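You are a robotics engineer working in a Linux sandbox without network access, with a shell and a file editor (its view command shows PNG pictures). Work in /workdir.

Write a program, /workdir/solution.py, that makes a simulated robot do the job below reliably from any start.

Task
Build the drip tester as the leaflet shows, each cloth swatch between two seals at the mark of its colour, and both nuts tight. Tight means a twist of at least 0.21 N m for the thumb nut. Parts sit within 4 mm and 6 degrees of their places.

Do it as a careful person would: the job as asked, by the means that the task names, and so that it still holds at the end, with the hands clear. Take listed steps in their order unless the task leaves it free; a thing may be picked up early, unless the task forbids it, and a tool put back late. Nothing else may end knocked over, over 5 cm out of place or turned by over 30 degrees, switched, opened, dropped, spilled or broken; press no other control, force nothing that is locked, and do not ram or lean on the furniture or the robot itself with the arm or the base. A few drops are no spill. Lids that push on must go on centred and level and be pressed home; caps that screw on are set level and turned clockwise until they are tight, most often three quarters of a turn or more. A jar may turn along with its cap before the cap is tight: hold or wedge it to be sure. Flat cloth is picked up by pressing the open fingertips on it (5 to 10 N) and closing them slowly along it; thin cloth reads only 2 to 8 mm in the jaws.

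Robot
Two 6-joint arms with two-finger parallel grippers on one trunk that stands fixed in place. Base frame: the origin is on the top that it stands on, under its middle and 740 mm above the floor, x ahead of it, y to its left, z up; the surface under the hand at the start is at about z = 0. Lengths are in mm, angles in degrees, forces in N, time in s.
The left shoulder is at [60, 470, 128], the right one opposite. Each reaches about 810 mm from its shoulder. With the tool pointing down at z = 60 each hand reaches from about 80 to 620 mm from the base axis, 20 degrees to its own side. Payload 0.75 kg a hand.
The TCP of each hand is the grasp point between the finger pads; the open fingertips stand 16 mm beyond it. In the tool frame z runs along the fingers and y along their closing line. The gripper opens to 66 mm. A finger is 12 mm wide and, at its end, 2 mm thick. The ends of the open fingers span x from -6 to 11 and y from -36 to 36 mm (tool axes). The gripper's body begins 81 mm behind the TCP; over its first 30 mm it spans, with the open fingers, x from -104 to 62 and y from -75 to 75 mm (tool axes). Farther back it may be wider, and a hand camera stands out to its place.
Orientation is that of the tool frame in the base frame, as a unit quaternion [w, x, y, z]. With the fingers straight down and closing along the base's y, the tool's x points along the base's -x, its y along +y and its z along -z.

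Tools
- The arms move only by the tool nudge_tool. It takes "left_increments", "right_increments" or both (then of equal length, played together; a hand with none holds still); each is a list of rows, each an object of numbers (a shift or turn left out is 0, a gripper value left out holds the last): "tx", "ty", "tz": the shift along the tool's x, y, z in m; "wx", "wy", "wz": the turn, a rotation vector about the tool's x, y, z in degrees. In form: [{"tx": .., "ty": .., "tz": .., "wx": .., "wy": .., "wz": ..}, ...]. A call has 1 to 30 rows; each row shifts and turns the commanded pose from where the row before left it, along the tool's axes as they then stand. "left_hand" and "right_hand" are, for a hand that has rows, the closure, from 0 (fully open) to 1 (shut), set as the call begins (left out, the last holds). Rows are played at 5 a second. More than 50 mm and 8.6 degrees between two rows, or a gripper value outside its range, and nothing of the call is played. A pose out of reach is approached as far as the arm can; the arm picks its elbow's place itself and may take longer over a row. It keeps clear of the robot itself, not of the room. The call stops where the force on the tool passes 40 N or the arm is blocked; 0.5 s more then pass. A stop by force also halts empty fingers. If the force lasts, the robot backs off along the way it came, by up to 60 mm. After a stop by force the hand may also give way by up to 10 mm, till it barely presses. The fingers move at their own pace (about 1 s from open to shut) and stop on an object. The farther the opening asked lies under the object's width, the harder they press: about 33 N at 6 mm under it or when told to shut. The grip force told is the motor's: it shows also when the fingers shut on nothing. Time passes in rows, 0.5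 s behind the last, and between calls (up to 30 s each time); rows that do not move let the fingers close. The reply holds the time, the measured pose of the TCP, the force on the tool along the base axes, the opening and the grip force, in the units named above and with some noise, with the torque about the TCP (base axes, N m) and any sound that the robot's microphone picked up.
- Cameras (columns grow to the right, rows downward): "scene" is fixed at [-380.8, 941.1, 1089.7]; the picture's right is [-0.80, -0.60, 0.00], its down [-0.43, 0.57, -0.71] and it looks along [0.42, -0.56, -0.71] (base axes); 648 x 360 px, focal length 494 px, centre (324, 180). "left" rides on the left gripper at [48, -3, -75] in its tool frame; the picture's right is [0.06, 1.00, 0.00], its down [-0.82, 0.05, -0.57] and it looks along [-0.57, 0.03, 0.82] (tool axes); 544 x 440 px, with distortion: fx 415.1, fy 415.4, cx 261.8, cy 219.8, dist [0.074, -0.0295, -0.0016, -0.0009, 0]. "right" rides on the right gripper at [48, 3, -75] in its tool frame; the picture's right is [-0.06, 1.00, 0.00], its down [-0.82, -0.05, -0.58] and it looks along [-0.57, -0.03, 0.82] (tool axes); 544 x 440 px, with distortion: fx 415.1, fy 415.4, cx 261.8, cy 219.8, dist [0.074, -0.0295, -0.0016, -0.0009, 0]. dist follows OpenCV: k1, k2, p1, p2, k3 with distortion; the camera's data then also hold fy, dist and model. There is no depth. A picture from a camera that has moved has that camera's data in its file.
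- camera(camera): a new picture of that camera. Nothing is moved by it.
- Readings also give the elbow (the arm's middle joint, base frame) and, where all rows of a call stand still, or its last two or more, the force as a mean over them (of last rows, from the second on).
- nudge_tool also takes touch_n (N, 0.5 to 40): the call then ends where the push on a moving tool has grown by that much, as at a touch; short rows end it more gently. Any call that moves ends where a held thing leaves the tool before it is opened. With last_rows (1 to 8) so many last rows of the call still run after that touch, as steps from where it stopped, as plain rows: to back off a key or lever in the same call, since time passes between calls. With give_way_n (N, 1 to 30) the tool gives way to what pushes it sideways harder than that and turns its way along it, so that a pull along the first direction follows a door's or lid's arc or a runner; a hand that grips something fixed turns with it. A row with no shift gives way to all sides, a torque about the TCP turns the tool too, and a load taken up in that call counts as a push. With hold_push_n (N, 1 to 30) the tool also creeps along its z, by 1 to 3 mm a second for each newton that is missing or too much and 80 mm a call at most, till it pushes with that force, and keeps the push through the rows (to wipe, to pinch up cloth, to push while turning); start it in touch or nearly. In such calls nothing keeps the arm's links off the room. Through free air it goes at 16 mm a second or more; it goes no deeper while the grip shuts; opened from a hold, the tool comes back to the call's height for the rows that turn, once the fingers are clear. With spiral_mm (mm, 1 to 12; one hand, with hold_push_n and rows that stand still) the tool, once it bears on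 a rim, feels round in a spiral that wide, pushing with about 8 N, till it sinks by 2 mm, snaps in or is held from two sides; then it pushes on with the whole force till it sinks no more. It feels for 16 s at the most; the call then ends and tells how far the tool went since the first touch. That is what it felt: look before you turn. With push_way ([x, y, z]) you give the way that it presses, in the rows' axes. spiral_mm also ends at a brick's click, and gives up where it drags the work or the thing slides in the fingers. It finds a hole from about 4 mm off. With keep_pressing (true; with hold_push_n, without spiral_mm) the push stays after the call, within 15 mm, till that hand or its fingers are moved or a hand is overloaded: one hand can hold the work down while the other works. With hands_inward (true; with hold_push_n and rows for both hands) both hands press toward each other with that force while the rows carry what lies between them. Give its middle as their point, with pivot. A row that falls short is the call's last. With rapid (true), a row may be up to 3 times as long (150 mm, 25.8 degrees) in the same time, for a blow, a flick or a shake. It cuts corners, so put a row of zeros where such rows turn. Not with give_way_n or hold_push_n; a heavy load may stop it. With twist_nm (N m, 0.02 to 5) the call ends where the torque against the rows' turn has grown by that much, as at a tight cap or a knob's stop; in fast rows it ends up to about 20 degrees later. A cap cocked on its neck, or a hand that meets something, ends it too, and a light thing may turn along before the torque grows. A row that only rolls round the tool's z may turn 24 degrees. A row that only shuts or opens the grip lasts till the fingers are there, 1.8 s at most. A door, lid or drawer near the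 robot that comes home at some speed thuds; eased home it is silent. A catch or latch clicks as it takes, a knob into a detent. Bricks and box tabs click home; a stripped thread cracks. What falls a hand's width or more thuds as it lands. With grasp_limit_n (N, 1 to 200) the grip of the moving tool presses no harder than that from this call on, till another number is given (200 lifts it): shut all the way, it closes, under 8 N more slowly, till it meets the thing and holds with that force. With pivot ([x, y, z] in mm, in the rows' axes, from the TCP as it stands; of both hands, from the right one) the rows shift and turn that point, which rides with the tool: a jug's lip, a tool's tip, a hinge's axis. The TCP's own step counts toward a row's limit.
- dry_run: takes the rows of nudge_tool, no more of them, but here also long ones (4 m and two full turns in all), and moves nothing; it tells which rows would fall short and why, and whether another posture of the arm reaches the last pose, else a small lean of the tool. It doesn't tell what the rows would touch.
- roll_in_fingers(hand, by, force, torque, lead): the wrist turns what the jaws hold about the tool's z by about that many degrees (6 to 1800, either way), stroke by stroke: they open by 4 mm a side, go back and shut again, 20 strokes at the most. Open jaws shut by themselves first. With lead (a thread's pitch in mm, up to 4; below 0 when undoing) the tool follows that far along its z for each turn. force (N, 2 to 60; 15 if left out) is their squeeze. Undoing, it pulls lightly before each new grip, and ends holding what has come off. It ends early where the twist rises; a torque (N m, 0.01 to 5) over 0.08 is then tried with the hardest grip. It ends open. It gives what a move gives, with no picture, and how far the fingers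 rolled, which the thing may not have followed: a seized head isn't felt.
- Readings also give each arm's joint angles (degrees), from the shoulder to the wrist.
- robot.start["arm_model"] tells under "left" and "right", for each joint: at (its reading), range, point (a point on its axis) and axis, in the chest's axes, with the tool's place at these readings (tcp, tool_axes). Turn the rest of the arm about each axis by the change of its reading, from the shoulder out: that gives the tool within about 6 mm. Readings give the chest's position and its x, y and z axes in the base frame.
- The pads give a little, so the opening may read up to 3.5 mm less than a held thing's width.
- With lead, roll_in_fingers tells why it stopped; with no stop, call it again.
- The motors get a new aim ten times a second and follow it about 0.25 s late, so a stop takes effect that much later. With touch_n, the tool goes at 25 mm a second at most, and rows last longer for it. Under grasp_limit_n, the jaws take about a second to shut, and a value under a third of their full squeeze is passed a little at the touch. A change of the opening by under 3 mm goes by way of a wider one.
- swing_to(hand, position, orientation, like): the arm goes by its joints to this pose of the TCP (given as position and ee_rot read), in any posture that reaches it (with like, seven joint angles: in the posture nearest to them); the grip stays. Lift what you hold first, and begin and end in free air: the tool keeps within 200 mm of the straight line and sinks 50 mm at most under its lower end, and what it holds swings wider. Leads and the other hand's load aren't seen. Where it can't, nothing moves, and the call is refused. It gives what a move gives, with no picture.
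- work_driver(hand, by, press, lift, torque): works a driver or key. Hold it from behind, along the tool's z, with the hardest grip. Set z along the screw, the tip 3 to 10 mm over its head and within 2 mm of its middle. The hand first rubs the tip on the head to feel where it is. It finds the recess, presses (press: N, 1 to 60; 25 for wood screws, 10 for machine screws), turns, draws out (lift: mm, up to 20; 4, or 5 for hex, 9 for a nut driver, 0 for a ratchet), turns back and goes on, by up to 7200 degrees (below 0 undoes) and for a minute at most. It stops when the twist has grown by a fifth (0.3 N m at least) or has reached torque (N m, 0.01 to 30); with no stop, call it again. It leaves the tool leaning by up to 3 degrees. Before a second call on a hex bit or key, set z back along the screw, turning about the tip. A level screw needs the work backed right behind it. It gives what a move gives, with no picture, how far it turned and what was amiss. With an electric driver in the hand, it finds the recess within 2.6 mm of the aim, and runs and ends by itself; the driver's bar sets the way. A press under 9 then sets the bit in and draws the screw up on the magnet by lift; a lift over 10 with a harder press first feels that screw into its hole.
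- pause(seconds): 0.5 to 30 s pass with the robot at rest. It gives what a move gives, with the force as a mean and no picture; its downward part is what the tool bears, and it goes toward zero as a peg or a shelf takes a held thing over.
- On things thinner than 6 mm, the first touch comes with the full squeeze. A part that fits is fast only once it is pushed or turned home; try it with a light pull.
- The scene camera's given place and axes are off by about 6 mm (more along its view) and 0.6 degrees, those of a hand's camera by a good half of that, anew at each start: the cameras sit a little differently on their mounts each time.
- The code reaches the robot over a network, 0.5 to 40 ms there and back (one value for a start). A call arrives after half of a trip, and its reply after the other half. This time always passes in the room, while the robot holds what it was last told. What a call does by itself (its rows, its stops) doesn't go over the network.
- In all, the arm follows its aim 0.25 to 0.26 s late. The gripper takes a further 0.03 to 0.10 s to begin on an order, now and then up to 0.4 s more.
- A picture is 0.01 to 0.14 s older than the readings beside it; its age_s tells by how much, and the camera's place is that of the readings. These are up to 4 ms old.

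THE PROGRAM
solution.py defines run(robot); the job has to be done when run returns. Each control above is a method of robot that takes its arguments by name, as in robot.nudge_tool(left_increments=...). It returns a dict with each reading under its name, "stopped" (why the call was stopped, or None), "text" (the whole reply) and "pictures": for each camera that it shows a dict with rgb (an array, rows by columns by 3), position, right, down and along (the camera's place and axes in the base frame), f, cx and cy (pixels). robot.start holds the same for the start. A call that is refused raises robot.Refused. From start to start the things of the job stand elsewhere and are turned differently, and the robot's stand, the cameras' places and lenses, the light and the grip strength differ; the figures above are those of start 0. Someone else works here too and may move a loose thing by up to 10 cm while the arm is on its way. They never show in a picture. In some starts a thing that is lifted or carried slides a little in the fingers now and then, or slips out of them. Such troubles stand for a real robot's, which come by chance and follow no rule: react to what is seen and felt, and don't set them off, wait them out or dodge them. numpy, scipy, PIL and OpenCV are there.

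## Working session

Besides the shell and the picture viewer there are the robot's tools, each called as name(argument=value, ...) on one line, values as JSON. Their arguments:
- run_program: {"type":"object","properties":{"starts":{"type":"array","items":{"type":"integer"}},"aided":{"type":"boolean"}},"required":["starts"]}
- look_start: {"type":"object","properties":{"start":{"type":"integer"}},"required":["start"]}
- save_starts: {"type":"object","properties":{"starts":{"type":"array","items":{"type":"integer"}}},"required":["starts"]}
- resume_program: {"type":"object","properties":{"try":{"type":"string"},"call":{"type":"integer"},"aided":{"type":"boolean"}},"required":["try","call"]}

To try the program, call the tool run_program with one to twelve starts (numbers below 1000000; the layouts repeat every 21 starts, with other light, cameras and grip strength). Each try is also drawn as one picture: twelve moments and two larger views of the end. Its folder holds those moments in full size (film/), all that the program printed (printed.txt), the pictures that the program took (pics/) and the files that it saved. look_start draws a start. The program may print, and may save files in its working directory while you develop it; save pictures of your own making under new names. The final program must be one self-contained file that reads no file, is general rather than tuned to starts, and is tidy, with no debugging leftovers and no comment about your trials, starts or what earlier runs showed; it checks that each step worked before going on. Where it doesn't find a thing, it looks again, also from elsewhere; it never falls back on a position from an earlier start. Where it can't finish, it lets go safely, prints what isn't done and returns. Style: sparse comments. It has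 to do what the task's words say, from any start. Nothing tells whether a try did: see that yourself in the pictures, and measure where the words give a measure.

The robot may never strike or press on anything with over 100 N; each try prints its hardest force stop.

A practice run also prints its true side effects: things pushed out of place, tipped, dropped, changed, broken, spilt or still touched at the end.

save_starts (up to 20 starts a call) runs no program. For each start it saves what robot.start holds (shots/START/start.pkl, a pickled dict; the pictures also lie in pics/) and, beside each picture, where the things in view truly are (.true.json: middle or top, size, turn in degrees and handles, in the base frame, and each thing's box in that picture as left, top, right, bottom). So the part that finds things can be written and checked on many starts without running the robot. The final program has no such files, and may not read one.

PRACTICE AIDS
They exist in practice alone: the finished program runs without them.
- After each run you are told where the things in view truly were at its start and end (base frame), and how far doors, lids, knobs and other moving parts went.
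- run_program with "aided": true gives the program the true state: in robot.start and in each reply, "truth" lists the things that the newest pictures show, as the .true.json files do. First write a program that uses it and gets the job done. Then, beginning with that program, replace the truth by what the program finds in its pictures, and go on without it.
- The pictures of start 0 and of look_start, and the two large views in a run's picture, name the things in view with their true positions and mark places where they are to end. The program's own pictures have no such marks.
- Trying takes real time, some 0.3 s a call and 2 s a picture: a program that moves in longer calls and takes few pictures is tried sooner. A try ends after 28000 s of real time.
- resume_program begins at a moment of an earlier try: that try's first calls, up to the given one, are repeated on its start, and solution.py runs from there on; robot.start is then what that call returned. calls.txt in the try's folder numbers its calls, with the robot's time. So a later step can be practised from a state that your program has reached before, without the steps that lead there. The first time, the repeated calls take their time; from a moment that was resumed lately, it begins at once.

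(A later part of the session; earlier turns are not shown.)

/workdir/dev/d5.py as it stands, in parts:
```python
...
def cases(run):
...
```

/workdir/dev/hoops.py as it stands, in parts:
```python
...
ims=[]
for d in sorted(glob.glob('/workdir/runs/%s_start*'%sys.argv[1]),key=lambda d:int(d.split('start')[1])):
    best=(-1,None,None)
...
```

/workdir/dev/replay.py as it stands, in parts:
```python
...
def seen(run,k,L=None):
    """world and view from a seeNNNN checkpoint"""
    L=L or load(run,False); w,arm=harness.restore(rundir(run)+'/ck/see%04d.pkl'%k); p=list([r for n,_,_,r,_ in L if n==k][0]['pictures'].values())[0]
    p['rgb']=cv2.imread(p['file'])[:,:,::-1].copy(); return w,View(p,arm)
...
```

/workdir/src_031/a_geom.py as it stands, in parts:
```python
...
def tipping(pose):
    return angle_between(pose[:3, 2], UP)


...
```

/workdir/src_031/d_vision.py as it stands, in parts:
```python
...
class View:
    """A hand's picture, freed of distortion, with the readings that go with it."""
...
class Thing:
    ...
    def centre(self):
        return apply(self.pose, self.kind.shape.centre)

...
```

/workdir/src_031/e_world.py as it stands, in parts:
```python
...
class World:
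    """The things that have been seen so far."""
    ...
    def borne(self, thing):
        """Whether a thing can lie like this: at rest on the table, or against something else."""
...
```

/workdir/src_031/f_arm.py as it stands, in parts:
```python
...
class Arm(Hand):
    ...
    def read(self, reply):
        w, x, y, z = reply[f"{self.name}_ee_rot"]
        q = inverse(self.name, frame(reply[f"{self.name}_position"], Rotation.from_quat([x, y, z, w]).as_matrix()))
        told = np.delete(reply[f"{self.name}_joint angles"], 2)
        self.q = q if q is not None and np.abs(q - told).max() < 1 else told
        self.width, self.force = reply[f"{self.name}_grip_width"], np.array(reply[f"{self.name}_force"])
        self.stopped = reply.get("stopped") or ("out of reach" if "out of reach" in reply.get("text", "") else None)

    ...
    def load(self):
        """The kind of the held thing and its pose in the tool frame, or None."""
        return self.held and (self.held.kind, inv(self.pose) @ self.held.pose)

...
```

```bash
cd /workdir/dev; cat d5.py d6.py p4.py d3.py tumble.py; ls -la ../tmp/*.pkl; ls ../runs/031_start133/ck | head -30
```

```text
# regression over all drops: replays the looks from the first FOUND on; prints final pose. python d5.py out.pkl runs...
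from replay import *
import multiprocessing as mp
def cases(run):
    T=trace(run); out=[]
    for i,l in enumerate(T):
        m=re.match(r' *(\d+) DROP (.*?) \d+ \d+ \[',l)
        if not m: continue
        ks=[]
        for l2 in T[i+1:]:
            if ' MOVE ' in l2 or ' DROP ' in l2: break
            if 'FOUND '+m[2] in l2 and len(ks)<3: ks.append(int(l2.split()[0]))
        ks=sorted(set(ks))
        if ks and os.path.exists(rundir(run)+'/ck/see%04d.pkl'%ks[0]): out.append((run,m[2],ks))
    return out
def one(c):
    cv2.setNumThreads(1); run,name,ks=c; L=load(run,False); w=None; t0=time.time()
    for k in ks:
        if w is None:
            w,v=seen(run,k,L); lost=[t for t in w.things if t.lost and t.kind.name==name]; arms={v.arm.name:v.arm}
        else:
            p=list([r for n,_,_,r,_ in L if n==k][0]['pictures'].items())[0]; rr=[r for n,_,_,r,_ in L if n<k and 'left_position' in r][-1]
            if p[0] not in arms: continue
            arm=arms[p[0]]; arm.read(rr); p[1]['rgb']=cv2.imread(p[1]['file'])[:,:,::-1].copy(); v=View(p[1],arm)
        w.see(v)
    t=lost[0] if lost else None
    return (run,name,tuple(ks)),(t and (t.centre,t.pose[:3,2],t.lost,time.time()-t0))
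if __name__=='__main__':
    runs=[os.path.basename(d)[1:].replace('_start','_') for d in sorted(glob.glob('/workdir/runs/02[01]_start*'))]
    cs=[c for r in runs for c in cases(r) if len(sys.argv)<3 or c[1] in sys.argv[2:]]
    with mp.Pool(2) as p: R=dict(p.map(one,cs,1))
    pickle.dump(R,open(sys.argv[1],'wb')); print(len(R),'cases',np.mean([r[3] for r in R.values() if r]))
import pickle,sys,numpy as np
A,B=(pickle.load(open(f,'rb')) for f in sys.argv[1:3])
for k in B:
    a,b=A.get(k),B[k]
    if not a or not b: continue
    ang=np.degrees(np.arccos(np.clip(a[1]@b[1],-1,1)))
    if k[1] in('sleeve','tube','seal'): ang=min(ang,180-ang)
    if np.linalg.norm(a[0]-b[0])>3 or ang>8 or a[2]!=b[2]: print(k,a[0].round(),a[1].round(2),a[2],'->',b[0].round(),b[1].round(2),b[2])
# plan from a checkpoint till the step is done: p4.py run call [kind flip]
from lib import *
import harness
Arm.allowed=lambda s,p: norm((p[:3,3]-SHOULDER[s.name])[:2])>170 and norm(p[:2,3])>60
def plan(job,n=6):
    step=[st for st in job.steps if not all(s.done for s in st)][0]; out=[]
    while (seats:=[s for s in step if not s.done]) and len(out)<n:
        t0=time.time(); job.examine=lambda *a:0
        try: t,tr,seat=job.next_move(seats)
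        except Trouble as e: out.append('FAIL '+str(e)); break
        out.append('%s(%.0f)%s tilt %.0f w%.0f at %s c%.0f -> %s(%.0f) %s [%.0fs]'%(t.kind.name[:4],tipping(t.pose),tr.arm.name[0],angle_between(tr.relative[:3,2],-UP),tr.width,apply(inv(tr.relative),PAD).round(),tr.cost,seat.support.kind.name[:4] if seat.support else '',tipping(seat.pose),seat.pose[:2,3].round(),time.time()-t0))
        seat.take(t); seat.done=True
    return out
if __name__=='__main__':
    job=harness.restore(rundir(sys.argv[1])+'/ck/%04d.pkl'%int(sys.argv[2]))
    job.shunted.clear()
    if len(sys.argv)>3:
        t=[t for t in job.loose(harness.KN[sys.argv[3]])][0]; print(tipping(t.pose))
        if sys.argv[4]=='flip': t.offset=t.offset@frame(t.kind.height*UP,rot_y(180))
        else: t.put(None,frame(t.pose[:3,3]*[1,1,0]),t.kind.resting(int(sys.argv[4])),[1]*6)
    print('\n'.join(plan(job)))
# replay a run of see checkpoints, carrying the fallen things' state on: d3.py run call... [run call...]
from replay import *
ims=[]; run=None
def state(t): return (t.kind.name,t.pose[:3,3].round().tolist(),'c',t.centre.round().tolist(),'tip %.0f'%tipping(t.pose),'lost' if t.lost else '%.2f'%(t.agreement or -1),len(t.views))
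for a in sys.argv[1:]:
    if '_' in a: run=a; L=load(run,False); w=None; continue
    k=int(a); t0=time.time()
    if w is None:
        w,v=seen(run,k,L); lost=[t for t in w.things if t.lost]; arms={v.arm.name:v.arm}
    else:
        p=list([r for n,_,_,r,_ in L if n==k][0]['pictures'].items())[0]; rr=[r for n,_,_,r,_ in L if n<k and 'left_position' in r][-1]
        if p[0] not in arms: continue
        arm=arms[p[0]]; arm.read(rr); p[1]['rgb']=cv2.imread(p[1]['file'])[:,:,::-1].copy(); v=View(p[1],arm)
    conv=World.convincing; mer=World.merit
    def m2(s,fit,earlier):
        r=mer(s,fit,earlier); t=fit.thing
        if os.environ.get('V'): print('     ',t.kind.name,t.centre.round(),'tip %.0f ag %.2f n %d ev %.0f merit %.2f'%(tipping(t.pose),fit.agreement,fit.count,fit.evidence(),r),len(earlier),s.borne(t))
        return r
    World.merit=m2; w.see(v); World.merit=mer
    print(run,a,'%.1fs'%(time.time()-t0),*[state(t) for t in lost])
    v.grade(v.arm.table); ims.append(cv2.resize(overlay(w,v),None,fx=.5,fy=.5,interpolation=cv2.INTER_AREA)); cv2.putText(ims[-1],run+' '+a,(2,16),0,.55,(0,0,255),1)
ims+=[0*ims[0]]*(-len(ims)%3 if len(ims)>3 else 0)
cv2.imwrite('/workdir/tmp/m.png',np.vstack([np.hstack(ims[i:i+3]) for i in range(0,len(ims),3)]))
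# practice: tumble the yoke out of the jaws, then let the job right it
import random
rng=random.Random(str(robot.start.get('left_position')))
job.survey(); job.search([YOKE,BASE],rounds=1); job.steps=[]
def free(y,room):
    return job.spots(y,room,lambda p:abs(min(norm(p-s) for s in SHOULDER.values())-370)/2-3*min(room.gap_around(YOKE,frame(p)) if norm(p-y.centre)<330 else 0,70),4)
def tumble():
    y=job.loose(YOKE)[0]; room=Room(job.world,[y]); spots=[s for s in free(y,room) if tipping(s.pose)<5]
    tr=cheapest([best_transfer(job.arms,room,YOKE,y.pose,s) for s in spots]); job.pick(y,tr); arm=tr.arm; room=Room(job.world)
    for k in range(3000):
        s=spots[min(k//600,len(spots)-1)]; a=rng.uniform(75,135)
        pose=frame(s.pose[:3,3]+UP*rng.uniform(50,70+k%600/6),rot_z(rng.uniform(0,360)))@frame(rotation=rot_y(a)@rot_z(90))@frame(-9*UP)
        tool=pose@inv(arm.load[1])
        if tool[2,2]<0.35 and all(room.admits(arm,p,8,66) and arm.allowed(p) for p in (tool,backed(tool,45))): break
    else: raise Defeat('no tumble')
    job.travel(arm,tool); log('DROP yoke 0 0',y.pose[:3,3].round(),'tip %.0f'%tipping(y.pose))
    y.set_loose(lost=True); arm.held=None; arm.jaws(OPEN); arm.straight(backed(arm.pose,45),stride=30); job.slipped=y
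    job.world.failed.clear(); job.shunted.clear()
    return Seat(YOKE,None,spots[-1].place)
for trial in range(3):
    try:
        job.steps=[[tumble()]]; job.build(); log('FOUND righted',trial)
    except (Defeat,Trouble) as e:
        log('DEFEAT',e); job.withdraw(); break
job.withdraw()
-rw-r--r-- 1 agent agent 517171541 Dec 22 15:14 ../tmp/ba0.pkl
-rw-r--r-- 1 agent agent 517197672 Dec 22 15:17 ../tmp/ba1.pkl
-rw-r--r-- 1 agent agent 517214171 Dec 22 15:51 ../tmp/ba2.pkl
-rw-r--r-- 1 agent agent      4973 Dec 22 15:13 ../tmp/fing.pkl
-rw-r--r-- 1 agent agent    353531 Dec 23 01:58 ../tmp/job_17_12.pkl
-rw-r--r-- 1 agent agent    333644 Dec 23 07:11 ../tmp/job_17_13.pkl
-rw-r--r-- 1 agent agent    353567 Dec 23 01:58 ../tmp/job_17_14.pkl
-rw-r--r-- 1 agent agent    333680 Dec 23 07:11 ../tmp/job_17_18.pkl
-rw-r--r-- 1 agent agent    333644 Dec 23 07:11 ../tmp/job_17_19.pkl
-rw-r--r-- 1 agent agent    333666 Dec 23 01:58 ../tmp/job_18_43.pkl
-rw-r--r-- 1 agent agent    353585 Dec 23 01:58 ../tmp/job_18_51.pkl
-rw-r--r-- 1 agent agent    353243 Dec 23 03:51 ../tmp/job_21_81.pkl
-rw-r--r-- 1 agent agent    373679 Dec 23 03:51 ../tmp/job_21_88.pkl
-rw-r--r-- 1 agent agent    353603 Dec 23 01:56 ../tmp/job_8_0.pkl
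-rw-r--r-- 1 agent agent    333647 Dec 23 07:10 ../tmp/job_8_1.pkl
-rw-r--r-- 1 agent agent    353585 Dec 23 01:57 ../tmp/job_8_10.pkl
-rw-r--r-- 1 agent agent    353567 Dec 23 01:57 ../tmp/job_8_11.pkl
-rw-r--r-- 1 agent agent    353567 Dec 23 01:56 ../tmp/job_8_4.pkl
-rw-r--r-- 1 agent agent    353567 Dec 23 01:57 ../tmp/job_8_6.pkl
-rw-r--r-- 1 agent agent    353585 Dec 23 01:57 ../tmp/job_8_7.pkl
-rw-r--r-- 1 agent agent     12084 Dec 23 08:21 ../tmp/new.pkl
-rw-r--r-- 1 agent agent     12084 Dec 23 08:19 ../tmp/old.pkl
-rw-r--r-- 1 agent agent    332260 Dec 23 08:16 ../tmp/s1_28_122.pkl
0038.pkl
0057.pkl
0077.pkl
0100.pkl
0118.pkl
0130.pkl
0141.pkl
0173.pkl
0180.pkl
0185.pkl
0191.pkl
0195.pkl
0201.pkl
0205.pkl
0215.pkl
0219.pkl
0240.pkl
0263.pkl
0283.pkl
0305.pkl
0308.pkl
0338.pkl
see0067.pkl
see0069.pkl
see0077.pkl
see0083.pkl
see0085.pkl
see0091.pkl
see0093.pkl
see0100.pkl
```

```bash
cd /workdir; cat src/g_plan.py; cat dev/harness.py
```

```text
# ---------------------------------------------------------------- planning

def box(x, y, z):
    return np.array(list(itertools.product(x, y, z)), float)


FINGER_CORNERS = np.vstack([box((-4, 10), (0, 3), [16]), box((-16, 21), (0, 20), [-25]), box((-24, 30), (0, 24), (-55, -78))])
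BODY_CORNERS = [box((-28, 30), (-76, 76), (-125, -78)), box((20, 66), (-14, 14), (-94, -68)),
                box((-106, -28), (-24, 24), (-148, -100)), box((-36, 36), (-36, 36), (-235, -125))]
FINGER_PLANES, BODY_PLANES = hull(FINGER_CORNERS), [hull(corners) for corners in BODY_CORNERS]
PAD = np.array([2.0, 0, 10])
HOVER, LIFT = 30.0, 25.0


def opening_for(width):
    return min(width + 12, OPEN)


def grasp(kind, hold, tilt, poses):
    """A thing's pose in the tool frame when it is held at this tilt, with the fingertips clear of what it rests on."""
    relative = frame(PAD * [kind is not NUT, 1, 1]) @ inv(hold @ tool_pose((0, 0, 0), 0, tilt))
    for pose in poses:
        up = hold[:3, :3] @ rot_y(-np.copysign(tipping(pose), tilt)) @ UP
        gap = (apply(inv(relative), [[-6, 0, 16], [10, 0, 16]]) @ up).min() - (kind.shape.points @ up).min()
        relative = relative @ frame(min(0, gap - 1.2) * up)
    return relative


def grasps(kind, start, seat):
    """Ways to hold a thing from its pose `start` to a seat: a penalty, its pose in the tool frame, the width held."""
    if seat.support and seat.support.kind is not BLOCK:
        yield from ((rank, grasp(kind, kind.holds[0][0], tilt, [start]), kind.width) for rank, tilt in enumerate(kind.tilts))
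        return
    ends = [start, seat.pose]
    leans = {tilt: max(abs(abs(tilt) - tipping(pose)) for pose in ends) for tilt in range(-175, 180, 5)}
    tilts = sorted((abs(lean - 8) / 12 + (tilt < 0), tilt) for tilt, lean in leans.items()
                   if lean < 62 and (tilt % 10 == 0 or min(leans.values()) > 30))
    for rank, (hold, width) in enumerate(kind.holds):
        if tipping(hold) < 45:
            yield from ((penalty + (5 + rank / 2) * bool(rank), grasp(kind, hold, tilt, ends), width) for penalty, tilt in tilts)
        else:
            yield 6, grasp(kind, hold, 0, []), width


def backed(pose, by):
    return pose @ frame(-by * UP)


def overlap(kind, relative):
    """How far the tool must back off for the fingertips to be clear of the thing."""
    between = kind.round | (np.abs(kind.shape.cloud[:, 0] - apply(inv(relative), PAD)[0]) < 30)
    return 16 - apply(relative, kind.shape.cloud[between])[:, 2].min()


def shadow_gap(kind, pose, points):
    """The least gap between a thing and these points, as seen from above."""
    sides = ConvexHull(apply(pose, kind.shape.points)[:, :2]).equations
    points = points[norm(points[:, :2] - pose[:2, 3], axis=1) < 260]
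    return (sides[:, :2] @ points[:, :2].T + sides[:, 2:]).max(0).min(initial=200)


def link_gap(a, b, points):
    shares = np.clip((points - a) @ (b - a) / norm(b - a)**2, 0, 1)
    return norm(points - a - np.outer(shares, b - a), axis=1).min(initial=np.inf) - 45


class Room:
    """Points on everything that a hand has to keep clear of."""

    def __init__(self, world, without=()):
        things = [thing for thing in world.things if thing not in without and not isinstance(thing.parent, Hand)]
        clouds = {thing: apply(thing.pose, thing.kind.shape.cloud) for thing in things}
        self.cloud = np.vstack([*clouds.values(), *(apply(pose, shape.cloud) for shape, pose in FIXTURES)])
        self.loose = np.vstack([np.zeros((0, 3)), *(clouds[t] for t in things if t.kind.width and not t.parent and not t.lost)])
        self.wall, self.failed, self.turns = world.wall, world.failed, {}

    def bad_record(self, pose):
        """How often a step has failed with the hand in much this pose."""
        return sum(norm(step_between(pose, other) / np.repeat([25, 14], 3)) < 1 for other in self.failed)

    def clearance(self, arm, pose, q, width, load=None):
        """The least gap to the fingers, the rest of the arm or a load, given as (kind, pose in the tool frame)."""
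        tips = apply(pose, np.vstack([FINGER_CORNERS + [0, width / 2, 0], FINGER_CORNERS * [1, -1, 1] - [0, width / 2, 0]]))
        body = apply(pose, np.vstack(BODY_CORNERS))
        carried = apply(pose @ load[1], load[0].shape.points) if load else np.zeros((0, 3))
        lowest = tips[:, 2].min()
        local = (self.cloud - pose[:3, 3]) @ pose[:3, :3]
        near = norm(local + 90 * UP, axis=1) < 260
        gaps = [lowest + 30 * (lowest > 0), body[:, 2].min() - 7, carried[:, 2].min(initial=np.inf),
                -outside(self.wall, np.vstack([tips, body, carried])).max() - 10]
        if near.any():
            gaps += [outside(planes, local[near]).min() - 5 for planes in BODY_PLANES]
            beside = local[near & (self.cloud[:, 2] > lowest - 0.6 - 30 * (load is not None))]
            if len(beside):
                gaps.append(outside(FINGER_PLANES, np.c_[beside[:, 0], np.abs(beside[:, 1]) - width / 2, beside[:, 2]]).min())
            if load:
                gaps.append(outside(load[0].planes, apply(inv(load[1]), local[near])).min())
        shoulder, elbow, wrist = chain(arm.name, q)[2][1:4]
        high = self.cloud[(self.cloud[:, 2] > 100) & (norm(self.cloud[:, :2] - shoulder[:2], axis=1) > 110)]
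        return min(*gaps, link_gap(elbow, wrist, high), link_gap(shoulder, elbow, carried))

    def admits(self, arm, pose, gap, width):
        q = arm.joints_for(pose)
        return strain(q) is not None and self.clearance(arm, pose, q, width, arm.load) > gap

    def covers(self, kind, pose):
        """Whether something loose lies on, or reaches over, a thing at this pose."""
        above = self.loose[:, 2] > apply(pose, kind.shape.points)[:, 2].max() + 2
        return shadow_gap(kind, pose, self.loose[above]) < (1 if kind.height < 10 else -4)

    def way_out(self, arm):
        """The poses by which a hand takes up what it grips: straight up or, from under something, first aside."""

        def gap(poses):
            joints = [arm.joints_for(pose) for pose in poses]
            return min(-99 if q is None else self.clearance(arm, pose, q, arm.width, arm.load) for pose, q in zip(poses, joints))

        def lifts(aside):
            return [shifted(arm.pose, share * aside + rise * UP) for share, rise in ((0.5, 3), (1, 6), (1, LIFT), (1, 50))]

        ways = [lifts(rot_z(angle) @ [45, 0, 0]) for angle in range(0, 360, 30)]
        plain = lifts(np.zeros(3))[2:]
        aside = max(ways, key=lambda way: gap(way) + gap(way[1:]) / 10) if gap(plain) < -2 else None
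        return aside[1:3] if aside and gap(aside[1:]) > 0 else plain[:1]

    def gap_around(self, kind, pose, above=-1.0):
        return shadow_gap(kind, pose, self.cloud[self.cloud[:, 2] > above])


def strain(q):
    """How awkward a posture is; None if it can't be had with room to spare."""
    if q is None or q[2] < 32 or np.any(q < JOINT_MIN + 8) or np.any(q > JOINT_MAX - 6) or q[4] < 12:
        return None
    return max(0, 55 - q[2]) / 15 + (q[3] / 60)**2 + (q[5] / 130)**2 + max(0, 30 - q[4]) / 15


def best_turn(arm, room, kind, relative, pose, rise, width):
    """The cheapest way (cost, turn about the thing's axis) for the hand to hold a thing at `pose`.

    The hand has to back off from there, and to lift the thing by `rise`.
    """
    key = (arm, rise, width, *relative.round(2).ravel(), *pose.round(2).ravel())
    if key in room.turns:
        return room.turns[key]
    ways, away = [], overlap(kind, relative) + HOVER
    for turn in np.arange(0, 360, 15 if kind.round else 180) + heading(pose[2]) * kind.round * (tipping(pose) > 5):
        tool = pose @ frame(rotation=rot_z(turn)) @ inv(relative)
        if abs(tool[2, 1]) > (0.3 if tipping(pose) > 60 else 0.65 if kind.round else 0.78) or tool[2, 2] > 0.05:
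            continue
        poses = [tool, shifted(tool, rise * UP), backed(tool, away), shifted(tool, rise / 2 * UP), backed(tool, away / 2)]
        joints = [arm.joints_for(p) for p in poses[:3]]
        strains = [strain(q) for q in joints]
        if None not in strains:
            cost = max(strains) + 10 * abs(tool[2, 1]) + 1.5 * room.bad_record(tool)
            ways.append((cost, turn, poses, joints + joints[:2]))
    best = (np.inf, None)
    for cost, turn, poses, joints in sorted(ways, key=lambda way: way[0]):
        if cost >= best[0]:
            break
        gap = np.inf
        for p, q in zip(poses, joints):
            gap = min(gap, room.clearance(arm, p, q, width))
            if gap < 0.8:
                break
        else:
            cost += max(0, 12 / (gap + 1) - 1)
            if cost < best[0] and arm.allowed(poses[0]) and arm.allowed(poses[2]):
                best = (cost, turn)
    room.turns[key] = best
    return best


def seat_turn(arm, room, seat):
    return best_turn(arm, room, *arm.load, seat.pose, seat.depth + LIFT, arm.span + 5)


def fouls_gripper(kind, relative, width):
    points = apply(relative, kind.shape.cloud)
    free = min(cast([(kind.shape, relative)], np.array([PAD[0], end * (width / 2 + 2), -80]), UP[None])[0][0] for end in ENDS)
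    return (free < 96 or min(outside(planes, points).min() for planes in BODY_PLANES) < 5
            or outside(FINGER_PLANES, np.c_[points[:, 0], np.abs(points[:, 1]) - width / 2, points[:, 2]]).min() < -1.5)


Transfer = collections.namedtuple("Transfer", "cost arm relative turn width", defaults=(np.inf, None, None, None, None))


def cheapest(ways):
    return min(ways, key=lambda way: way[0])


def best_transfer(arms, room, kind, start, seat):
    """The cheapest way to take a thing from the pose `start` to a seat in one go."""
    best = Transfer()
    for penalty, relative, width in () if room.covers(kind, start) else grasps(kind, start, seat):
        for arm in arms if penalty < best.cost and not fouls_gripper(kind, relative, width) else ():
            cost, turn = best_turn(arm, room, kind, relative, start, LIFT, opening_for(width))
            if cost + penalty < best.cost:
                cost += penalty + best_turn(arm, room, kind, relative, seat.pose, seat.depth + LIFT, width + 5)[0]
                best = cheapest([best, Transfer(cost, arm, relative, turn, width)])
    return best


def pushes(arms, world, thing):
    """Strokes (cost, arm, first pose, shift) by which the shut fingers would push a thing toward more room."""
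    kind, room, whole = thing.kind, Room(world, [thing]), Room(world)
    points = apply(thing.pose, kind.shape.cloud)
    for angle, far in itertools.product(range(0, 360, 20), (45, 80)):
        way, across = rot_z(angle).T[:2]
        stages = [shifted(thing.pose, share * far * way) for share in (0, 0.25, 0.5, 0.75, 1)]
        gaps = [room.gap_around(kind, pose, above=points[:, 2].min() + 4) for pose in stages]
        if min(gaps) < min(gaps[0], 3) - 4 or not world.on_table(points + far * way, 15):
            continue
        gain = np.clip(room.gap_around(kind, stages[-1]), -20, 30) + min(gaps[-1], 30)
        sideways = (points - thing.centre) @ across
        for aside, arm, turn, tilt in itertools.product((0, -0.6, 0.6), arms, (0, -45, 45, -90, 90), (0, 25)):
            lane = points[np.abs(sideways - aside * sideways.max()) < 9]
            if not len(lane):
                continue
            tips = np.r_[lane[np.argmin(lane @ way), :2], lane[:, 2].min() + 4]
            touch = backed(tool_pose(tips, heading(tips - SHOULDER[arm.name]) + turn, tilt), 16)
            q = arm.joints_for(touch)
            starts = (shifted(touch, -back * way) for back in (8, 14, 20, 28) if strain(q) is not None)
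            start = next((pose for pose in starts if whole.clearance(arm, pose, q, 0) > 2.5), None)
            if start is not None:
                shift = touch[:3, 3] - start[:3, 3] + far * way
                poses = [shifted(start, by) for by in (0 * UP, 30 * UP, 70 * UP, shift / 3, shift * 2 / 3, shift, shift + 40 * UP)]
                if all(room.admits(arm, pose, 1.5, 0) for pose in poses):
                    yield strain(q) + 4 * abs(aside) + tilt / 25 - gain / 5 + 2 * room.bad_record(start), arm, start, shift


def route(arm, room, goal):
    """Joint readings that lead to `goal` over everything: up, across and down."""
    load, ends = arm.load, (arm.q, goal)
    far = norm(arm.pose_at(goal)[:2, 3] - arm.pose[:2, 3]) > 90
    hang = arm.pose[2, 3] - apply(arm.held.pose, load[0].shape.points)[:, 2].min() if load else 16

    def gap(q):
        return room.clearance(arm, arm.pose_at(q), q, arm.width, load)

    def slack(a, b, margin, floor):
        """0 or more where the way from a to b keeps the margin, -1 where it nearly touches; gives up at `floor`."""
        least = np.inf
        for q in np.linspace(a, b, int(np.abs(b - a) @ [9, 9, 7, 3, 3, 2] / 25) + 2):
            least = min(least, (gap(q) - margin) / max(margin - 3, 6))
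            if least <= floor:
                break
        return least

    margins = [min(22, gap(q) - 3) for q in ends]

    @functools.cache
    def raised(end, height, pull, swing):
        """A posture above one of the ends, and the slack of the way between the two."""
        pose = arm.pose_at(ends[end])
        outward = (pose[:3, 3] - SHOULDER[arm.name]) * [1, 1, 0]
        shares = np.linspace(min(pull, 1 - 230 / norm(outward)), 0.6, 12)
        found = (arm.joints_for(shifted(pose, max(0, height - pose[2, 3]) * UP - share * outward)) for share in shares)
        q = next((q for q in found if strain(q) is not None), ends[end]) + swing * np.eye(6)[0]
        return q, slack(ends[end], q, margins[end], -1)

    detours = list(itertools.product((0, 0.2, 0.4), (0, -10, 10)))
    ways = sorted(itertools.product(150 * far + hang + np.arange(0, 250, 50), detours, detours),
                  key=lambda way: way[0] + sum(500 * pull + 20 * abs(swing) for pull, swing in way[1:]))
    best, path = -1, None
    for height, first, last in ways:
        (up, leaving), (over, arriving) = raised(0, height, *first), raised(1, height, *last)
        if min(leaving, arriving) > best:
            least = min(leaving, arriving, slack(up, over, 22 if far else max(*margins, 8), best))
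            if least > best:
                best, path = least + 0.1, [up, over, goal]
            if best >= 0:
                break
    if path is None:
        raise Trouble("no free way")
    return path
"""dev wrapper: logging, overlays, checkpoints. config in /workdir/dev/cfg.json"""
import sys,json,os,io,traceback,functools,random
import lib
from lib import *
from rec import Rec
KN={k.name:k for k in KINDS}
import zlib
def thaw(d,z):
    v=object.__new__(View); v.__dict__.update(d); im,v.suits=pickle.loads(zlib.decompress(z)); v.image=im.astype(np.float32); return v
class P(pickle.Pickler):
    def persistent_id(s,o):
        if isinstance(o,Kind): return o.name
        if isinstance(o,Rec): return 'robot'
    def reducer_override(s,o):
        if isinstance(o,View) and isinstance(o.arm,types.SimpleNamespace):
            return (thaw,(dict(o.__dict__,image=None,suits=None),zlib.compress(pickle.dumps((o.image.astype(np.float16),o.suits)),1)))
        if isinstance(o,View):
            d=dict(o.__dict__,image=None,suits=None); return (object.__new__,(View,),d)
        return NotImplemented
class U(pickle.Unpickler):
    robot=None
    def persistent_load(s,i): return s.robot if i=='robot' else KN[i]
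def restore(f,robot=None):
    u=U(open(f,'rb')); u.robot=robot; return u.load()
def run(robot):
    cfg=json.load(open('/workdir/dev/cfg.json')); cv2.setNumThreads(1)
    if cfg.get('groups'):
        import fcntl
        with open('/workdir/tmp/counter','a+') as f:
            fcntl.flock(f,fcntl.LOCK_EX); f.seek(0); k=len(f.read()); f.write('x')
        cfg.update(cfg['groups'][k%len(cfg['groups'])]); print('group',k%len(cfg['groups']),end=' ')
    R=Rec(robot); out=open('trace.txt','w'); t0=time.time(); os.makedirs('ov',exist_ok=True); os.makedirs('ck',exist_ok=True)
    R.deadline=t0+cfg.get('limit',2400)
    if cfg.get('resume'):
        job=restore(cfg['resume'],R); R.n=job._n
        for a in job.arms: a.read(robot.start) if a.name+'_position' in robot.start else 0
    else: job=Job(R)
    def log(*a): print('%4d'%(R.n-1),*a,file=out,flush=True)
    lib.log=log
    lib.print=lambda *a,**k:log('PRINT',*a,traceback.format_exc() if sys.exc_info()[0] not in (Trouble,None) else '')
    def wrap_(cls,name,after=None,before=None):
        f=getattr(cls,name)
        @functools.wraps(f)
        def g(s,*a,**k):
            if before: before(s,*a,**k)
            r=f(s,*a,**k)
            if after: after(r,s,*a,**k)
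            return r
        setattr(cls,name,g)
    def ck(s,*a):
        s._n=R.n; P(open('ck/%04d.pkl'%(R.n-1),'wb')).dump(s)
    def nm(r,s,seats):
        t,tr,seat=r; log('MOVE t=%.0f real=%.0f'%(R.clock,time.time()-t0),t.kind.name,t.pose[:3,3].round(),'tip %.0f'%tipping(t.pose),tr.arm.name,'cost %.1f tilt %.0f turn %d'%(tr.cost,angle_between(tr.relative[:3,2],-UP),tr.turn),'w%.0f'%tr.width*(tr.width!=t.kind.width),'->',seat.support.kind.name if seat.support else 'table',seat.place[:3,3])
        if cfg.get('stop') and seat.support and t.kind.name==cfg['stop']: raise SystemExit
    wrap_(Job,'next_move',nm); wrap_(Job,'advance',None,lambda s,*a,**k:ck(s))
    def seen(r,w,v,*a,**k):
        if not w.surveyed: return
        h=v.arm.held
        log('  look',' '.join('%s:%.2f%s'%(t.kind.name[:4],t.agreement,'?'*t.lost) for t in w.things if t.agreement is not None and (t.parent or t.agreement<.6 or t.kind is BASE or norm(t.pose[:3,3]-v.arm.pose[:3,3])<110)),('held '+str(w.belief.x[h.slot])) if h else '','B',*[b.pose[:2,3].round(1) for b in w.all_of(BASE)])
        cv2.imwrite('ov/%04d.jpg'%(R.n-1),overlay(w,v),[cv2.IMWRITE_JPEG_QUALITY,88])
    def pre(w,v,*a,**k):
        if w.surveyed and (cfg.get('keep') or w.missing()): P(open('ck/see%04d.pkl'%(R.n-1),'wb')).dump((w,v.arm))
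    wrap_(World,'see',seen,pre)
    def ad(r,w,v,kind,*a):
        if r and w.surveyed: log('  FOUND',kind.name,[(t.pose[:3,3].round(),'tip %.0f'%tipping(t.pose),'%.2f'%t.agreement,len(t.views)) for t in w.all_of(kind) if t.agreement is not None and not t.parent and (t.views or kind.count==1)])
    wrap_(World,'adopt',ad)
    def fol(r,a,path,*x,**k):
        if job.steps is None: return
        g=a.pose_at(path[-1]); log('  %s to'%a.name[0],g[:3,3].round(1),'miss',a.miss(g,PAD).round(1),'F',a.force.round())
    wrap_(Arm,'follow',fol)
    wrap_(Arm,'jaws',lambda r,a,w,**k:log('  jaws',w,'->',a.width,a.stopped or ''))
    for n in ('pick','place','release','park','recover','examine','screw_down','put_down','peek','review','push'):
        wrap_(Job,n,None,lambda s,*a,n=n,**k:log(' '+n))
    wrap_(Job,'release',lambda r,s,arm,seat,*a:log('  SEATED',seat.thing and step_between(seat.pose,seat.thing.pose).round(1),seat.thing and seat.thing.agreement))
    ti=Trouble.__init__
    nt=[0]; nd=[0]
    def tinit(s,*a):
        log('TROUBLE',*a); Exception.__init__(s,*a); nt[0]+=1
        if nt[0]>cfg.get('troubles',10)+nd[0]: raise SystemExit
    Trouble.__init__=tinit
    # practice drops: open the jaws during a carry
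    drops=cfg.get('drops',{}); rng=random.Random(str(robot.start.get('left_position'))+str(cfg.get('seed',0))); armed=[0]; had=collections.Counter()
    def picked(r,s,thing,tr):
        n=thing.kind.name; armed[0]=had[n]<cfg.get('each',1) and rng.random()<drops.get(n,drops.get('all',0))
    wrap_(Job,'pick',picked)
    send=Arm.send
    def send2(a,steps,**o):
        if not(armed[0] and a.held and len(steps)>6): return send(a,steps,**o)
        armed[0]=0; nd[0]+=1; had[a.held.kind.name]+=1; k=rng.randint(1,min(len(steps)-2,15)); send(a,steps[:k])
        if a.stopped: return
        send(a,steps[k:k+5],**a.closure(a.span+7)); a.jaws(0); log('DROP',a.held.kind.name,k,len(steps),a.held.pose[:3,3].round()); a.forget_aim(); a.stopped='dropped'
    Arm.send=send2
    def rolled(r,a,*x,**k):
        if k.get('twist_nm')==0.15 and rng.random()<cfg.get('upset',0): nd[0]+=1; raise Trouble('practice upset')
    wrap_(Arm,'roll',rolled)
    try:
        if cfg.get('exec'): exec(open(cfg['exec']).read(),dict(globals(),job=job,robot=R,log=log,t0=t0))
        else:
            try: job.build()
            except (Defeat,Trouble) as e: log('DEFEAT',e); print('defeat',str(e)[:100])
            job.withdraw()
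    except SystemExit: log('exit')
    except Exception:
        log('CRASH',traceback.format_exc()); print(traceback.format_exc()[-300:])
    ck(job); log('END t=%.0f real=%.0f'%(R.clock,time.time()-t0)); print('real %.0f'%(time.time()-t0),'troubles',nt[0],'drops',nd[0],'open',[x.kind.name for st in job.steps or [] for x in st if not x.done][:2])
```

```bash
cd /workdir/dev; export OMP_NUM_THREADS=1 OPENBLAS_NUM_THREADS=1
cat > d7.py <<'E'
# plates with a rest on their back: merit of upright against upside-down fits, over the logged falls and moves
from replay import *
import multiprocessing as mp
from d5 import cases
LOWER.rests=UPPER.rests=(180,)
def one(c):
    cv2.setNumThreads(1); run,name,ks=c; L=load(run,False); w=None; out=[]
    mer=World.merit; cur={}
    def m2(s,fit,earlier):
        t=fit.thing; a=fit.agreement; r=mer(s,fit,earlier)
        if t.kind.name==name and s.borne(t): k=int(tipping(t.pose)>90); cur[k]=max(cur.get(k,(0,0)),(round(float(r),2),round(float(a),2)))
        return r
    World.merit=m2
    for k in ks:
        cur.clear()
        if w is None:
            w,v=seen(run,k,L); lost=[t for t in w.things if t.lost and t.kind.name==name]; arms={v.arm.name:v.arm}
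        else:
            p=list([r for n,_,_,r,_ in L if n==k][0]['pictures'].items())[0]; rr=[r for n,_,_,r,_ in L if n<k and 'left_position' in r][-1]
            if p[0] not in arms: continue
            arm=arms[p[0]]; arm.read(rr); p[1]['rgb']=cv2.imread(p[1]['file'])[:,:,::-1].copy(); v=View(p[1],arm)
        w.see(v); out.append((cur.get(0),cur.get(1)))
    World.merit=mer
    t=lost[0] if lost else None
    print(run,name,t and (round(tipping(t.pose)),t.centre.round().tolist(),t.lost),out,flush=True)
if __name__=='__main__':
    runs=[os.path.basename(d)[1:].replace('_start','_') for g in ('031','024','02[01]') for d in sorted(glob.glob('/workdir/runs/%s_start*'%g))]
    cs=[c for r in runs for c in cases(r) if 'plate' in c[1]]; print(len(cs),flush=True)
    with mp.Pool(2) as p: p.map(one,cs,1)
E
time timeout 240 python d7.py 2>&1 | cut -c1-220
```

```text
18
31_136 white plate (0, [405.0, 204.0, 17.0], False) [((1.54, 1.0), None), ((1.6, 1.0), (0.64, 0.75)), ((1.59, 0.99), None)]
31_133 white plate (159, [341.0, 176.0, 22.0], False) [((0.36, 0.73), (0.94, 0.88)), ((0, 0), (1.03, 0.93)), ((0, 0), (1.06, 0.88))]
31_138 white plate (1, [161.0, 153.0, 18.0], False) [((1.37, 0.98), None)]
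31_140 white plate (5, [355.0, 42.0, 29.0], False) [((1.58, 0.99), (0.93, 0.81)), ((1.6, 0.96), (0.85, 0.75)), ((1.62, 0.99), (0.9, 0.87))]
31_141 white plate (0, [359.0, -35.0, 32.0], False) [((1.29, 0.78), None), ((1.37, 0.94), (0.59, 0.73))]
31_142 white plate (3, [431.0, 31.0, 24.0], False) [((1.43, 0.98), None), ((1.56, 1.0), (0.88, 0.82)), ((1.57, 0.96), (0.7, 0.5))]
31_141 teal plate (0, [466.0, -262.0, 14.0], False) [((1.33, 0.88), (0.67, 0.63)), ((1.31, 0.84), None), ((1.27, 0.84), None)]
20_66 teal plate (0, [398.0, -172.0, 14.0], False) [((1.46, 0.91), (0.65, 0.68)), ((1.41, 0.93), None), ((1.45, 0.96), None)]
24_105 white plate (0, [152.0, 98.0, 17.0], False) [((1.2, 1.0), None), ((1.32, 0.99), (0.53, 0.79)), ((1.3, 0.9), (0.83, 0.75))]
20_69 teal plate (0, [431.0, -150.0, 14.0], False) [((1.34, 0.9), (0.64, 0.61)), ((1.28, 0.88), None), ((1.28, 0.91), None)]
20_70 white plate (0, [389.0, 296.0, 17.0], False) [((1.35, 1.0), (0.78, 0.73)), ((1.52, 0.99), None), ((1.57, 0.99), (0.63, 0.75))]
20_73 white plate (5, [294.0, 80.0, 30.0], False) [((1.6, 0.95), (0.99, 0.78)), ((1.54, 0.95), None), ((1.57, 1.0), (0.58, 0.5))]
20_74 teal plate (0, [367.0, -212.0, 14.0], False) [((1.48, 0.97), (0.85, 0.73)), ((1.38, 0.87), (0.71, 0.62)), ((1.38, 0.89), (0.62, 0.74))]
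21_79 teal plate (0, [422.0, -172.0, 14.0], False) [((1.39, 0.93), None), ((1.35, 0.87), None), ((1.34, 0.92), (0.37, 0.52))]
21_80 white plate (0, [402.0, 250.0, 17.0], False) [((1.71, 1.0), (0.76, 0.63)), ((1.68, 0.98), None), ((1.63, 0.96), None)]
21_80 teal plate (0, [416.0, -41.0, 14.0], False) [((1.48, 0.94), None), ((1.44, 0.94), (0.49, 0.63)), ((1.46, 0.95), (0.3, 0.57))]
21_84 white plate (0, [395.0, 206.0, 17.0], False) [((1.45, 1.0), None), ((1.52, 0.99), None), ((1.55, 0.96), None)]
21_84 teal plate (0, [454.0, -41.0, 14.0], False) [((1.57, 1.0), None), ((1.53, 0.96), None)]
real	0m21.082s
user	0m38.021s
sys	0m0.715s
```

```bash
cd /workdir; n=$(grep -E "DROP tube" runs/031_start141/trace.txt | tail -1 | awk '{print $1}'); echo $n; grep -E "DROP|TROUBLE|DEFEAT|END" runs/031_start141/trace.txt | cut -c1-120 | tail -12; awk -v n=$n '$1>=n' runs/031_start141/trace.txt | grep -E " to \[" | cut -c1-40 | head -90 | paste - - - ; cat dev/replay.py; cat dev/p1.py
```

```text
 923 TROUBLE the cup is not where it was
 981 DROP white plate 7 10 [296. -82. 151.]
 981 TROUBLE the white plate slipped out of the fingers
1084 DROP seal 3 13 [341.  12. 161.]
1084 TROUBLE the seal slipped out of the fingers
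1262 DROP teal plate 4 11 [ 333. -104.  157.]
1262 TROUBLE the teal plate slipped out of the fingers
1310 DROP nut 5 10 [ 301. -188.  150.]
1310 TROUBLE the nut slipped out of the fingers
1920 TROUBLE the nut is not tight
2176 DEFEAT no tube is to be found
2177 END t=1622 real=3231
  44   l to [489.8 366.9  96.9] miss [-2	  46   l to [493.5 365.8  75.3] miss [ 0	  48   l to [494.5 365.4  69.3] miss [ 1
  49   l to [494.5 365.4  69.3] miss [ 3	  50   l to [494.5 365.4  69.3] miss [-0	  51   l to [498.4 364.4  46.2] miss [-1
  53   l to [499.3 365.3  71.4] miss [ 1	  54   l to [305.6  26.9 198.7] miss [ 4	  56   l to [305.6  26.5 183.9] miss [-0
  58   l to [305.7  26.4 176.8] miss [ 0	  59   l to [305.7  26.4 164.8] miss [-0	  60   l to [305.7  26.4  56.1] miss [-0
  63   l to [300.3  32.8 111.9] miss [-0	  65   l to [360. 470. 260.] miss [ 1.9 	  66   r to [193.8 100.9  96.9] miss [  
  68   r to [194.5 104.2  75.3] miss [ 2	  70   r to [194.8 105.3  69.4] miss [ 1	  71   r to [194.8 105.3  69.4] miss [ 0
  72   r to [195.9 109.2  46.2] miss [-0	  74   r to [196.7 108.7  68.6] miss [-0	  80   r to [ 236.9 -263.1  220. ] miss 
  82   r to [ 315.6 -251.7  220. ] miss 	  84   r to [ 209.3 -197.1  220. ] miss 	  87   r to [ 187.5 -337.1  220. ] miss 
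  89   r to [ 215.7 -287.9  290. ] miss 	  91   r to [237.8 -83.5 235.6] miss [-0	  93   r to [ 231.3 -105.5  302.6] miss 
  95   r to [261.1 -61.8 226.7] miss [-1	 628   r to [ 360. -470.  260.] miss [ 0	 629   l to [230.5   6.9  73.8] miss [ 1
 631   l to [248.9   9.   55.1] miss [ 1	 633   l to [253.    7.7  49.3] miss [-0	 634   l to [267.4   6.8  30.5] miss [ 0
 636   l to [267.6   4.4  55.9] miss [-1	 637   l to [127.8 102.2  67.9] miss [-1	 639   l to [127.8 102.2  53.9] miss [-1
 641   l to [127.8 102.2  46.9] miss [-1	 642   l to [127.8 102.2  39.9] miss [ 0	 645   l to [170.2 114.2  67.1] miss [-2
 648   l to [360. 470. 260.] miss [ 0.3 	 649   r to [118.9  90.8  96.9] miss [ 4	 651   r to [115.2  92.3  75.2] miss [ 0
 653   r to [115.1  93.5  69.3] miss [-0	 654   r to [115.1  97.6  46.1] miss [-0	 655   r to [115.1  97.6  46.1] miss [-0
 657   r to [114.8  95.9  69.7] miss [-0	 658   r to [ 302.7 -186.4  197.8] miss 	 660   r to [ 302.  -186.6  181.5] miss 
 662   r to [ 302.2 -186.4  174.1] miss 	 663   r to [ 302.2 -186.4  174.1] miss 	 664   r to [ 302.2 -186.4  162.1] miss 
 665   r to [ 302.2 -186.4   53.4] miss 	 668   r to [ 295.7 -191.2  111.5] miss 	 680   r to [163.5 -39.7  84.7] miss [ 0
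 682   r to [164.4 -36.   63.1] miss [ 0	 684   r to [164.7 -35.1  57.2] miss [-0	 685   r to [165.7 -31.5  36.2] miss [-0
 686   r to [165.7 -31.5  36.2] miss [-0	 688   r to [167.  -28.8  60.6] miss [-0	 689   r to [305.  -38.4  79.8] miss [-1
 691   r to [305.3 -37.6  64.4] miss [-2	 693   r to [305.4 -37.5  57.2] miss [-0	 694   r to [305.4 -37.5  46.2] miss [-0
 697   r to [301.3 -44.9 100.3] miss [-0	 699   r to [ 360. -470.  260.] miss [ 0	 700   l to [ 61.2 287.8  85.1] miss [ 1
 702   l to [ 61.5 279.7  64.5] miss [-0	 704   l to [ 61.6 277.7  58.8] miss [-1	 705   l to [ 61.6 277.7  58.8] miss [-0
 706   l to [ 61.6 269.4  36.1] miss [0.	 708   l to [ 61.2 269.5  60. ] miss [-0	 714   l to [360. 470. 260.] miss [-0.1 
 715   r to [ 247.7 -201.6  220. ] miss 	 717   r to [ 227.3 -190.   308.4] miss 	 719   r to [ 188.9 -254.3  238.5] miss 
 721   r to [ 360. -470.  260.] miss [ 1	 722   l to [261.4  50.3 227.2] miss [ 2	 808   l to [325.3 -49.9  93.7] miss [-2
 810   l to [316.3 -56.6  74.8] miss [ 1	 812   l to [313.8 -58.5  69.7] miss [-0	 813   l to [301.5 -67.9  43.8] miss [-1
 814   l to [301.5 -67.9  43.8] miss [-0	 815   l to [301.5 -67.9  43.8] miss [-0	 817   l to [302.  -67.4  69.9] miss [ 0
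 821   l to [127.  -97.7  59.6] miss [ 0	 823   l to [127.  -97.7  45.6] miss [-0	 825   l to [127.  -97.7  38.6] miss [-1
 826   l to [127.  -97.7  31.6] miss [ 0	 827   l to [127.  -97.7  45.6] miss [-0	 829   l to [127.  -97.7  38.6] miss [-0
from lib import *
import harness,re
def trace(run): return [l.rstrip('\n') for l in open(rundir(run)+'/trace.txt')]
def views(run,calls,L=None):
    """yields (job, view, call) for picture calls after the checkpoint that precedes calls[0]; caller must call see"""
    L=L or load(run,False); d=rundir(run); ck=max(f for f in glob.glob(d+'/ck/0*.pkl')+glob.glob(d+'/ck/1*.pkl') if int(f[-8:-4])<calls[0]); k0=int(ck[-8:-4]); job=harness.restore(ck); H={a.name:a for a in job.arms}
    for k,n,kw,r,dt in L:
        if k<=k0: continue
        if k>calls[-1]: break
        if 'left_position' in r:
            for a in job.arms: a.read(r)
        if n=='camera':
            p=r['pictures'][kw['camera']]; p['rgb']=cv2.imread(p['file'])[:,:,::-1].copy(); yield job,View(p,H[kw['camera']]),k
def seen(run,k,L=None):
    """world and view from a seeNNNN checkpoint"""
    L=L or load(run,False); w,arm=harness.restore(rundir(run)+'/ck/see%04d.pkl'%k); p=list([r for n,_,_,r,_ in L if n==k][0]['pictures'].values())[0]
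    p['rgb']=cv2.imread(p['file'])[:,:,::-1].copy(); return w,View(p,arm)
def picks(run,name):
    T=trace(run); out=[]
    for i,l in enumerate(T):
        m=re.match(r' *(\d+) MOVE t=\S+ real=\S+ '+name+r' \[(.*?)\]',l)
        if m:
            ks=[]
            for l2 in T[i+1:]:
                if 'jaws' in l2 or 'TROUBLE' in l2: break
                if ' look ' in l2: ks.append(int(l2.split()[0]))
            if ks: out.append((np.array(m[2].split(),float),ks))
    return out
# offline plan check on survey logs
from v2 import *
class FR: pass
def mk(run):
    L=load(run); r=FR(); r.start=L[0][3]; job=Job(r); w=job.world; H={a.name:a for a in job.arms}; views=[]
    for k,n,kw,rr,dt in L:
        if n=='nudge_tool': [a.read(rr) for a in job.arms]
        if len(views)==16 and n=='nudge_tool': break
        if n=='camera': views.append(View(rr['pictures'][kw['camera']],H[kw['camera']]))
    qs=[a.q for a in job.arms]
    for h in SIDE: w.calibrate(H[h],[v for v in views if v.arm is H[h]])
    w.survey(views)
    for a,q in zip(job.arms,qs): a.q=q; a.robot=None
    job.robot=None
    return job
Arm.allowed=lambda s,p: True
def one(run):
    import harness; cv2.setNumThreads(1); f='/workdir/tmp/job_%s.pkl'%run
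    if not os.path.exists(f): harness.P(open(f,'wb')).dump(mk(run))
    job=harness.restore(f); job.world.failed=[]; job.shunted=collections.Counter(); job.steps=leaflet_steps(job.loose(BASE)[0]); out=[]; t0=time.time()
    for step in job.steps:
        while seats:=[s for s in step if not s.done]:
            try: t,tr,seat=job.next_move(seats)
            except Exception as e: out.append('FAIL %s %r'%(seats[0].kind.name,e)); break
            out.append('%s%s:%s%.0f/%.0f'%('' if seat.support and seat.support.kind is not BLOCK else '>>' if seat.support else '>',t.kind.name[:4],tr.arm.name[0],angle_between(tr.relative[:3,2],-UP),tr.cost))
            seat.take(t); seat.done=True
            if len(out)>40: break
        if 'FAIL' in out[-1]: break
    return '%s %.0fs '%(run,time.time()-t0)+' '.join(out)
if __name__=='__main__':
    with mp.Pool(2) as p:
        for s in p.imap(one,sys.argv[1:]): print(s,flush=True)
```

```bash
cd /workdir; grep -E "MOVE|DROP|TROUBLE|DEFEAT|END|FOUND tube|push" runs/031_start141/trace.txt | cut -c1-135 | head -70; grep -E "tube:0\.[0-5]" runs/031_start141/trace.txt | cut -c1-120 | head -20
```

```text
  43 MOVE t=51 real=94 sleeve [498. 365.   0.] tip 0 left cost 0.7 tilt 10 turn 345  -> base [-106.6    0.    13.4]
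  64 MOVE t=91 real=142 sleeve [196. 109.   0.] tip 0 right cost 1.2 tilt 10 turn 75  -> base [106.6   0.   13.4]
  77 DROP sleeve 6 12 [ 304. -185.  152.]
  77 TROUBLE the sleeve slipped out of the fingers
 627 MOVE t=143 real=411 sleeve [308.   9.  37.] tip 102 left cost 7.3 tilt 60 turn 180  -> table [120. 100.   0.]
 647 MOVE t=191 real=480 sleeve [119. 100.   0.] tip 0 right cost 0.6 tilt 10 turn 90  -> base [106.6   0.   13.4]
 679 MOVE t=227 real=561 cup [166. -32.   0.] tip 0 right cost 0.0 tilt 10 turn 75  -> base [-40.    0.   14.4]
 698 MOVE t=249 real=619 cup [ 61. 268.   0.] tip 0 left cost 2.9 tilt 20 turn 270  -> base [40.   0.  14.4]
 711 DROP cup 14 19 [ 307. -117.   50.]
 711 TROUBLE the cup slipped out of the fingers
 807 MOVE t=296 real=745 cup [285. -96.  33.] tip 83 left cost 14.8 tilt 55 turn 18  -> table [ 120. -100.    0.]
 853 TROUBLE the cup does not go in
 920 MOVE t=374 real=950 cup [100.  80.   0.] tip 0 right cost 0.8 tilt 10 turn 75  -> base [40.   0.  14.4]
 923 TROUBLE the cup is not where it was
 941 MOVE t=400 real=999 cup [68. 74.  0.] tip 0 right cost 1.6 tilt 10 turn 180  -> base [40.   0.  14.4]
 966 MOVE t=443 real=1080 white plate [455.  70.   0.] tip 0 left cost 3.4 tilt 20 turn 180  -> base [ 0.   0.  63.4]
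 981 DROP white plate 7 10 [296. -82. 151.]
 981 TROUBLE the white plate slipped out of the fingers
1024 MOVE t=485 real=1174 white plate [359. -36.  15.] tip 0 right cost 9.9 tilt 0 turn 0  -> table [160.  80.   0.]
1042 MOVE t=507 real=1217 white plate [162.  80.   0.] tip 0 right cost 0.1 tilt 10 turn 180  -> base [ 0.   0.  63.4]
1069 MOVE t=539 real=1283 seal [377. 176.  -0.] tip 0 left cost 1.0 tilt 10 turn 315  -> white plate [-40.   0.  10.]
1084 DROP seal 3 13 [341.  12. 161.]
1084 TROUBLE the seal slipped out of the fingers
1099 MOVE t=583 real=1355 seal [264. 144.  -0.] tip 0 left cost 1.0 tilt 10 turn 300  -> white plate [-40.   0.  10.]
1120 MOVE t=613 real=1410 seal [338. 215.  -0.] tip 0 left cost 6.2 tilt 30 turn 0  -> white plate [40.  0. 10.]
1167 MOVE t=647 real=1490 orange hoop [  97. -315.   -0.] tip 0 right cost 1.3 tilt 0 turn 90  -> white plate [40.  0. 18.]
1190 MOVE t=681 real=1553 blue hoop [ 241. -325.   -0.] tip 0 right cost 2.0 tilt 10 turn 15  -> white plate [-40.   0.  18.]
1209 MOVE t=705 real=1611 seal [258. 243.  -0.] tip 0 left cost 0.5 tilt 10 turn 315  -> white plate [-40.   0.  26.]
1228 MOVE t=733 real=1666 seal [399. 419.  -0.] tip 0 left cost 6.0 tilt 30 turn 270  -> white plate [40.  0. 26.]
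1248 MOVE t=764 real=1726 teal plate [ 471. -264.    0.] tip 0 right cost 0.5 tilt 10 turn 180  -> base [ 0.   0.  97.9]
1262 DROP teal plate 4 11 [ 333. -104.  157.]
1262 TROUBLE the teal plate slipped out of the fingers
1276 MOVE t=806 real=1788 teal plate [ 466. -262.   -0.] tip 0 right cost 0.5 tilt 10 turn 180  -> base [ 0.   0.  97.9]
1299 MOVE t=835 real=1846 nut [ 273. -394.   -0.] tip 0 right cost 0.0 tilt 0 turn 30  -> base [106.6   0.  108.4]
1310 DROP nut 5 10 [ 301. -188.  150.]
1310 TROUBLE the nut slipped out of the fingers
1322 MOVE t=867 real=1904 nut [ 348. -401.   -0.] tip 0 right cost 0.1 tilt 0 turn 345  -> base [106.6   0.  108.4]
1777 MOVE t=979 real=2353 nut [ 285. -299.   16.] tip 180 right cost 7.5 tilt 130 turn 210  -> table [ 427.52 -378.12   15.  ]
1835 MOVE t=1033 real=2412 nut [ 429. -377.   15.] tip 90 right cost 15.4 tilt 50 turn 345  -> table [180. -40.   0.]
1856 MOVE t=1073 real=2454 nut [180. -40.   0.] tip 0 left cost 0.0 tilt 0 turn 270  -> base [-106.6    0.   108.4]
1920 TROUBLE the nut is not tight
1995 MOVE t=1304 real=2873 tube [ 177. -227.    0.] tip 0 right cost 0.0 tilt 0 turn 60  -> teal plate [40.  0. 10.]
2176 DEFEAT no tube is to be found
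2177 END t=1622 real=3231
1315   look base:0.83 teal:0.87 tube:0.00? seal:0.69 blue:1.00  B [303.8 -79.5]
```

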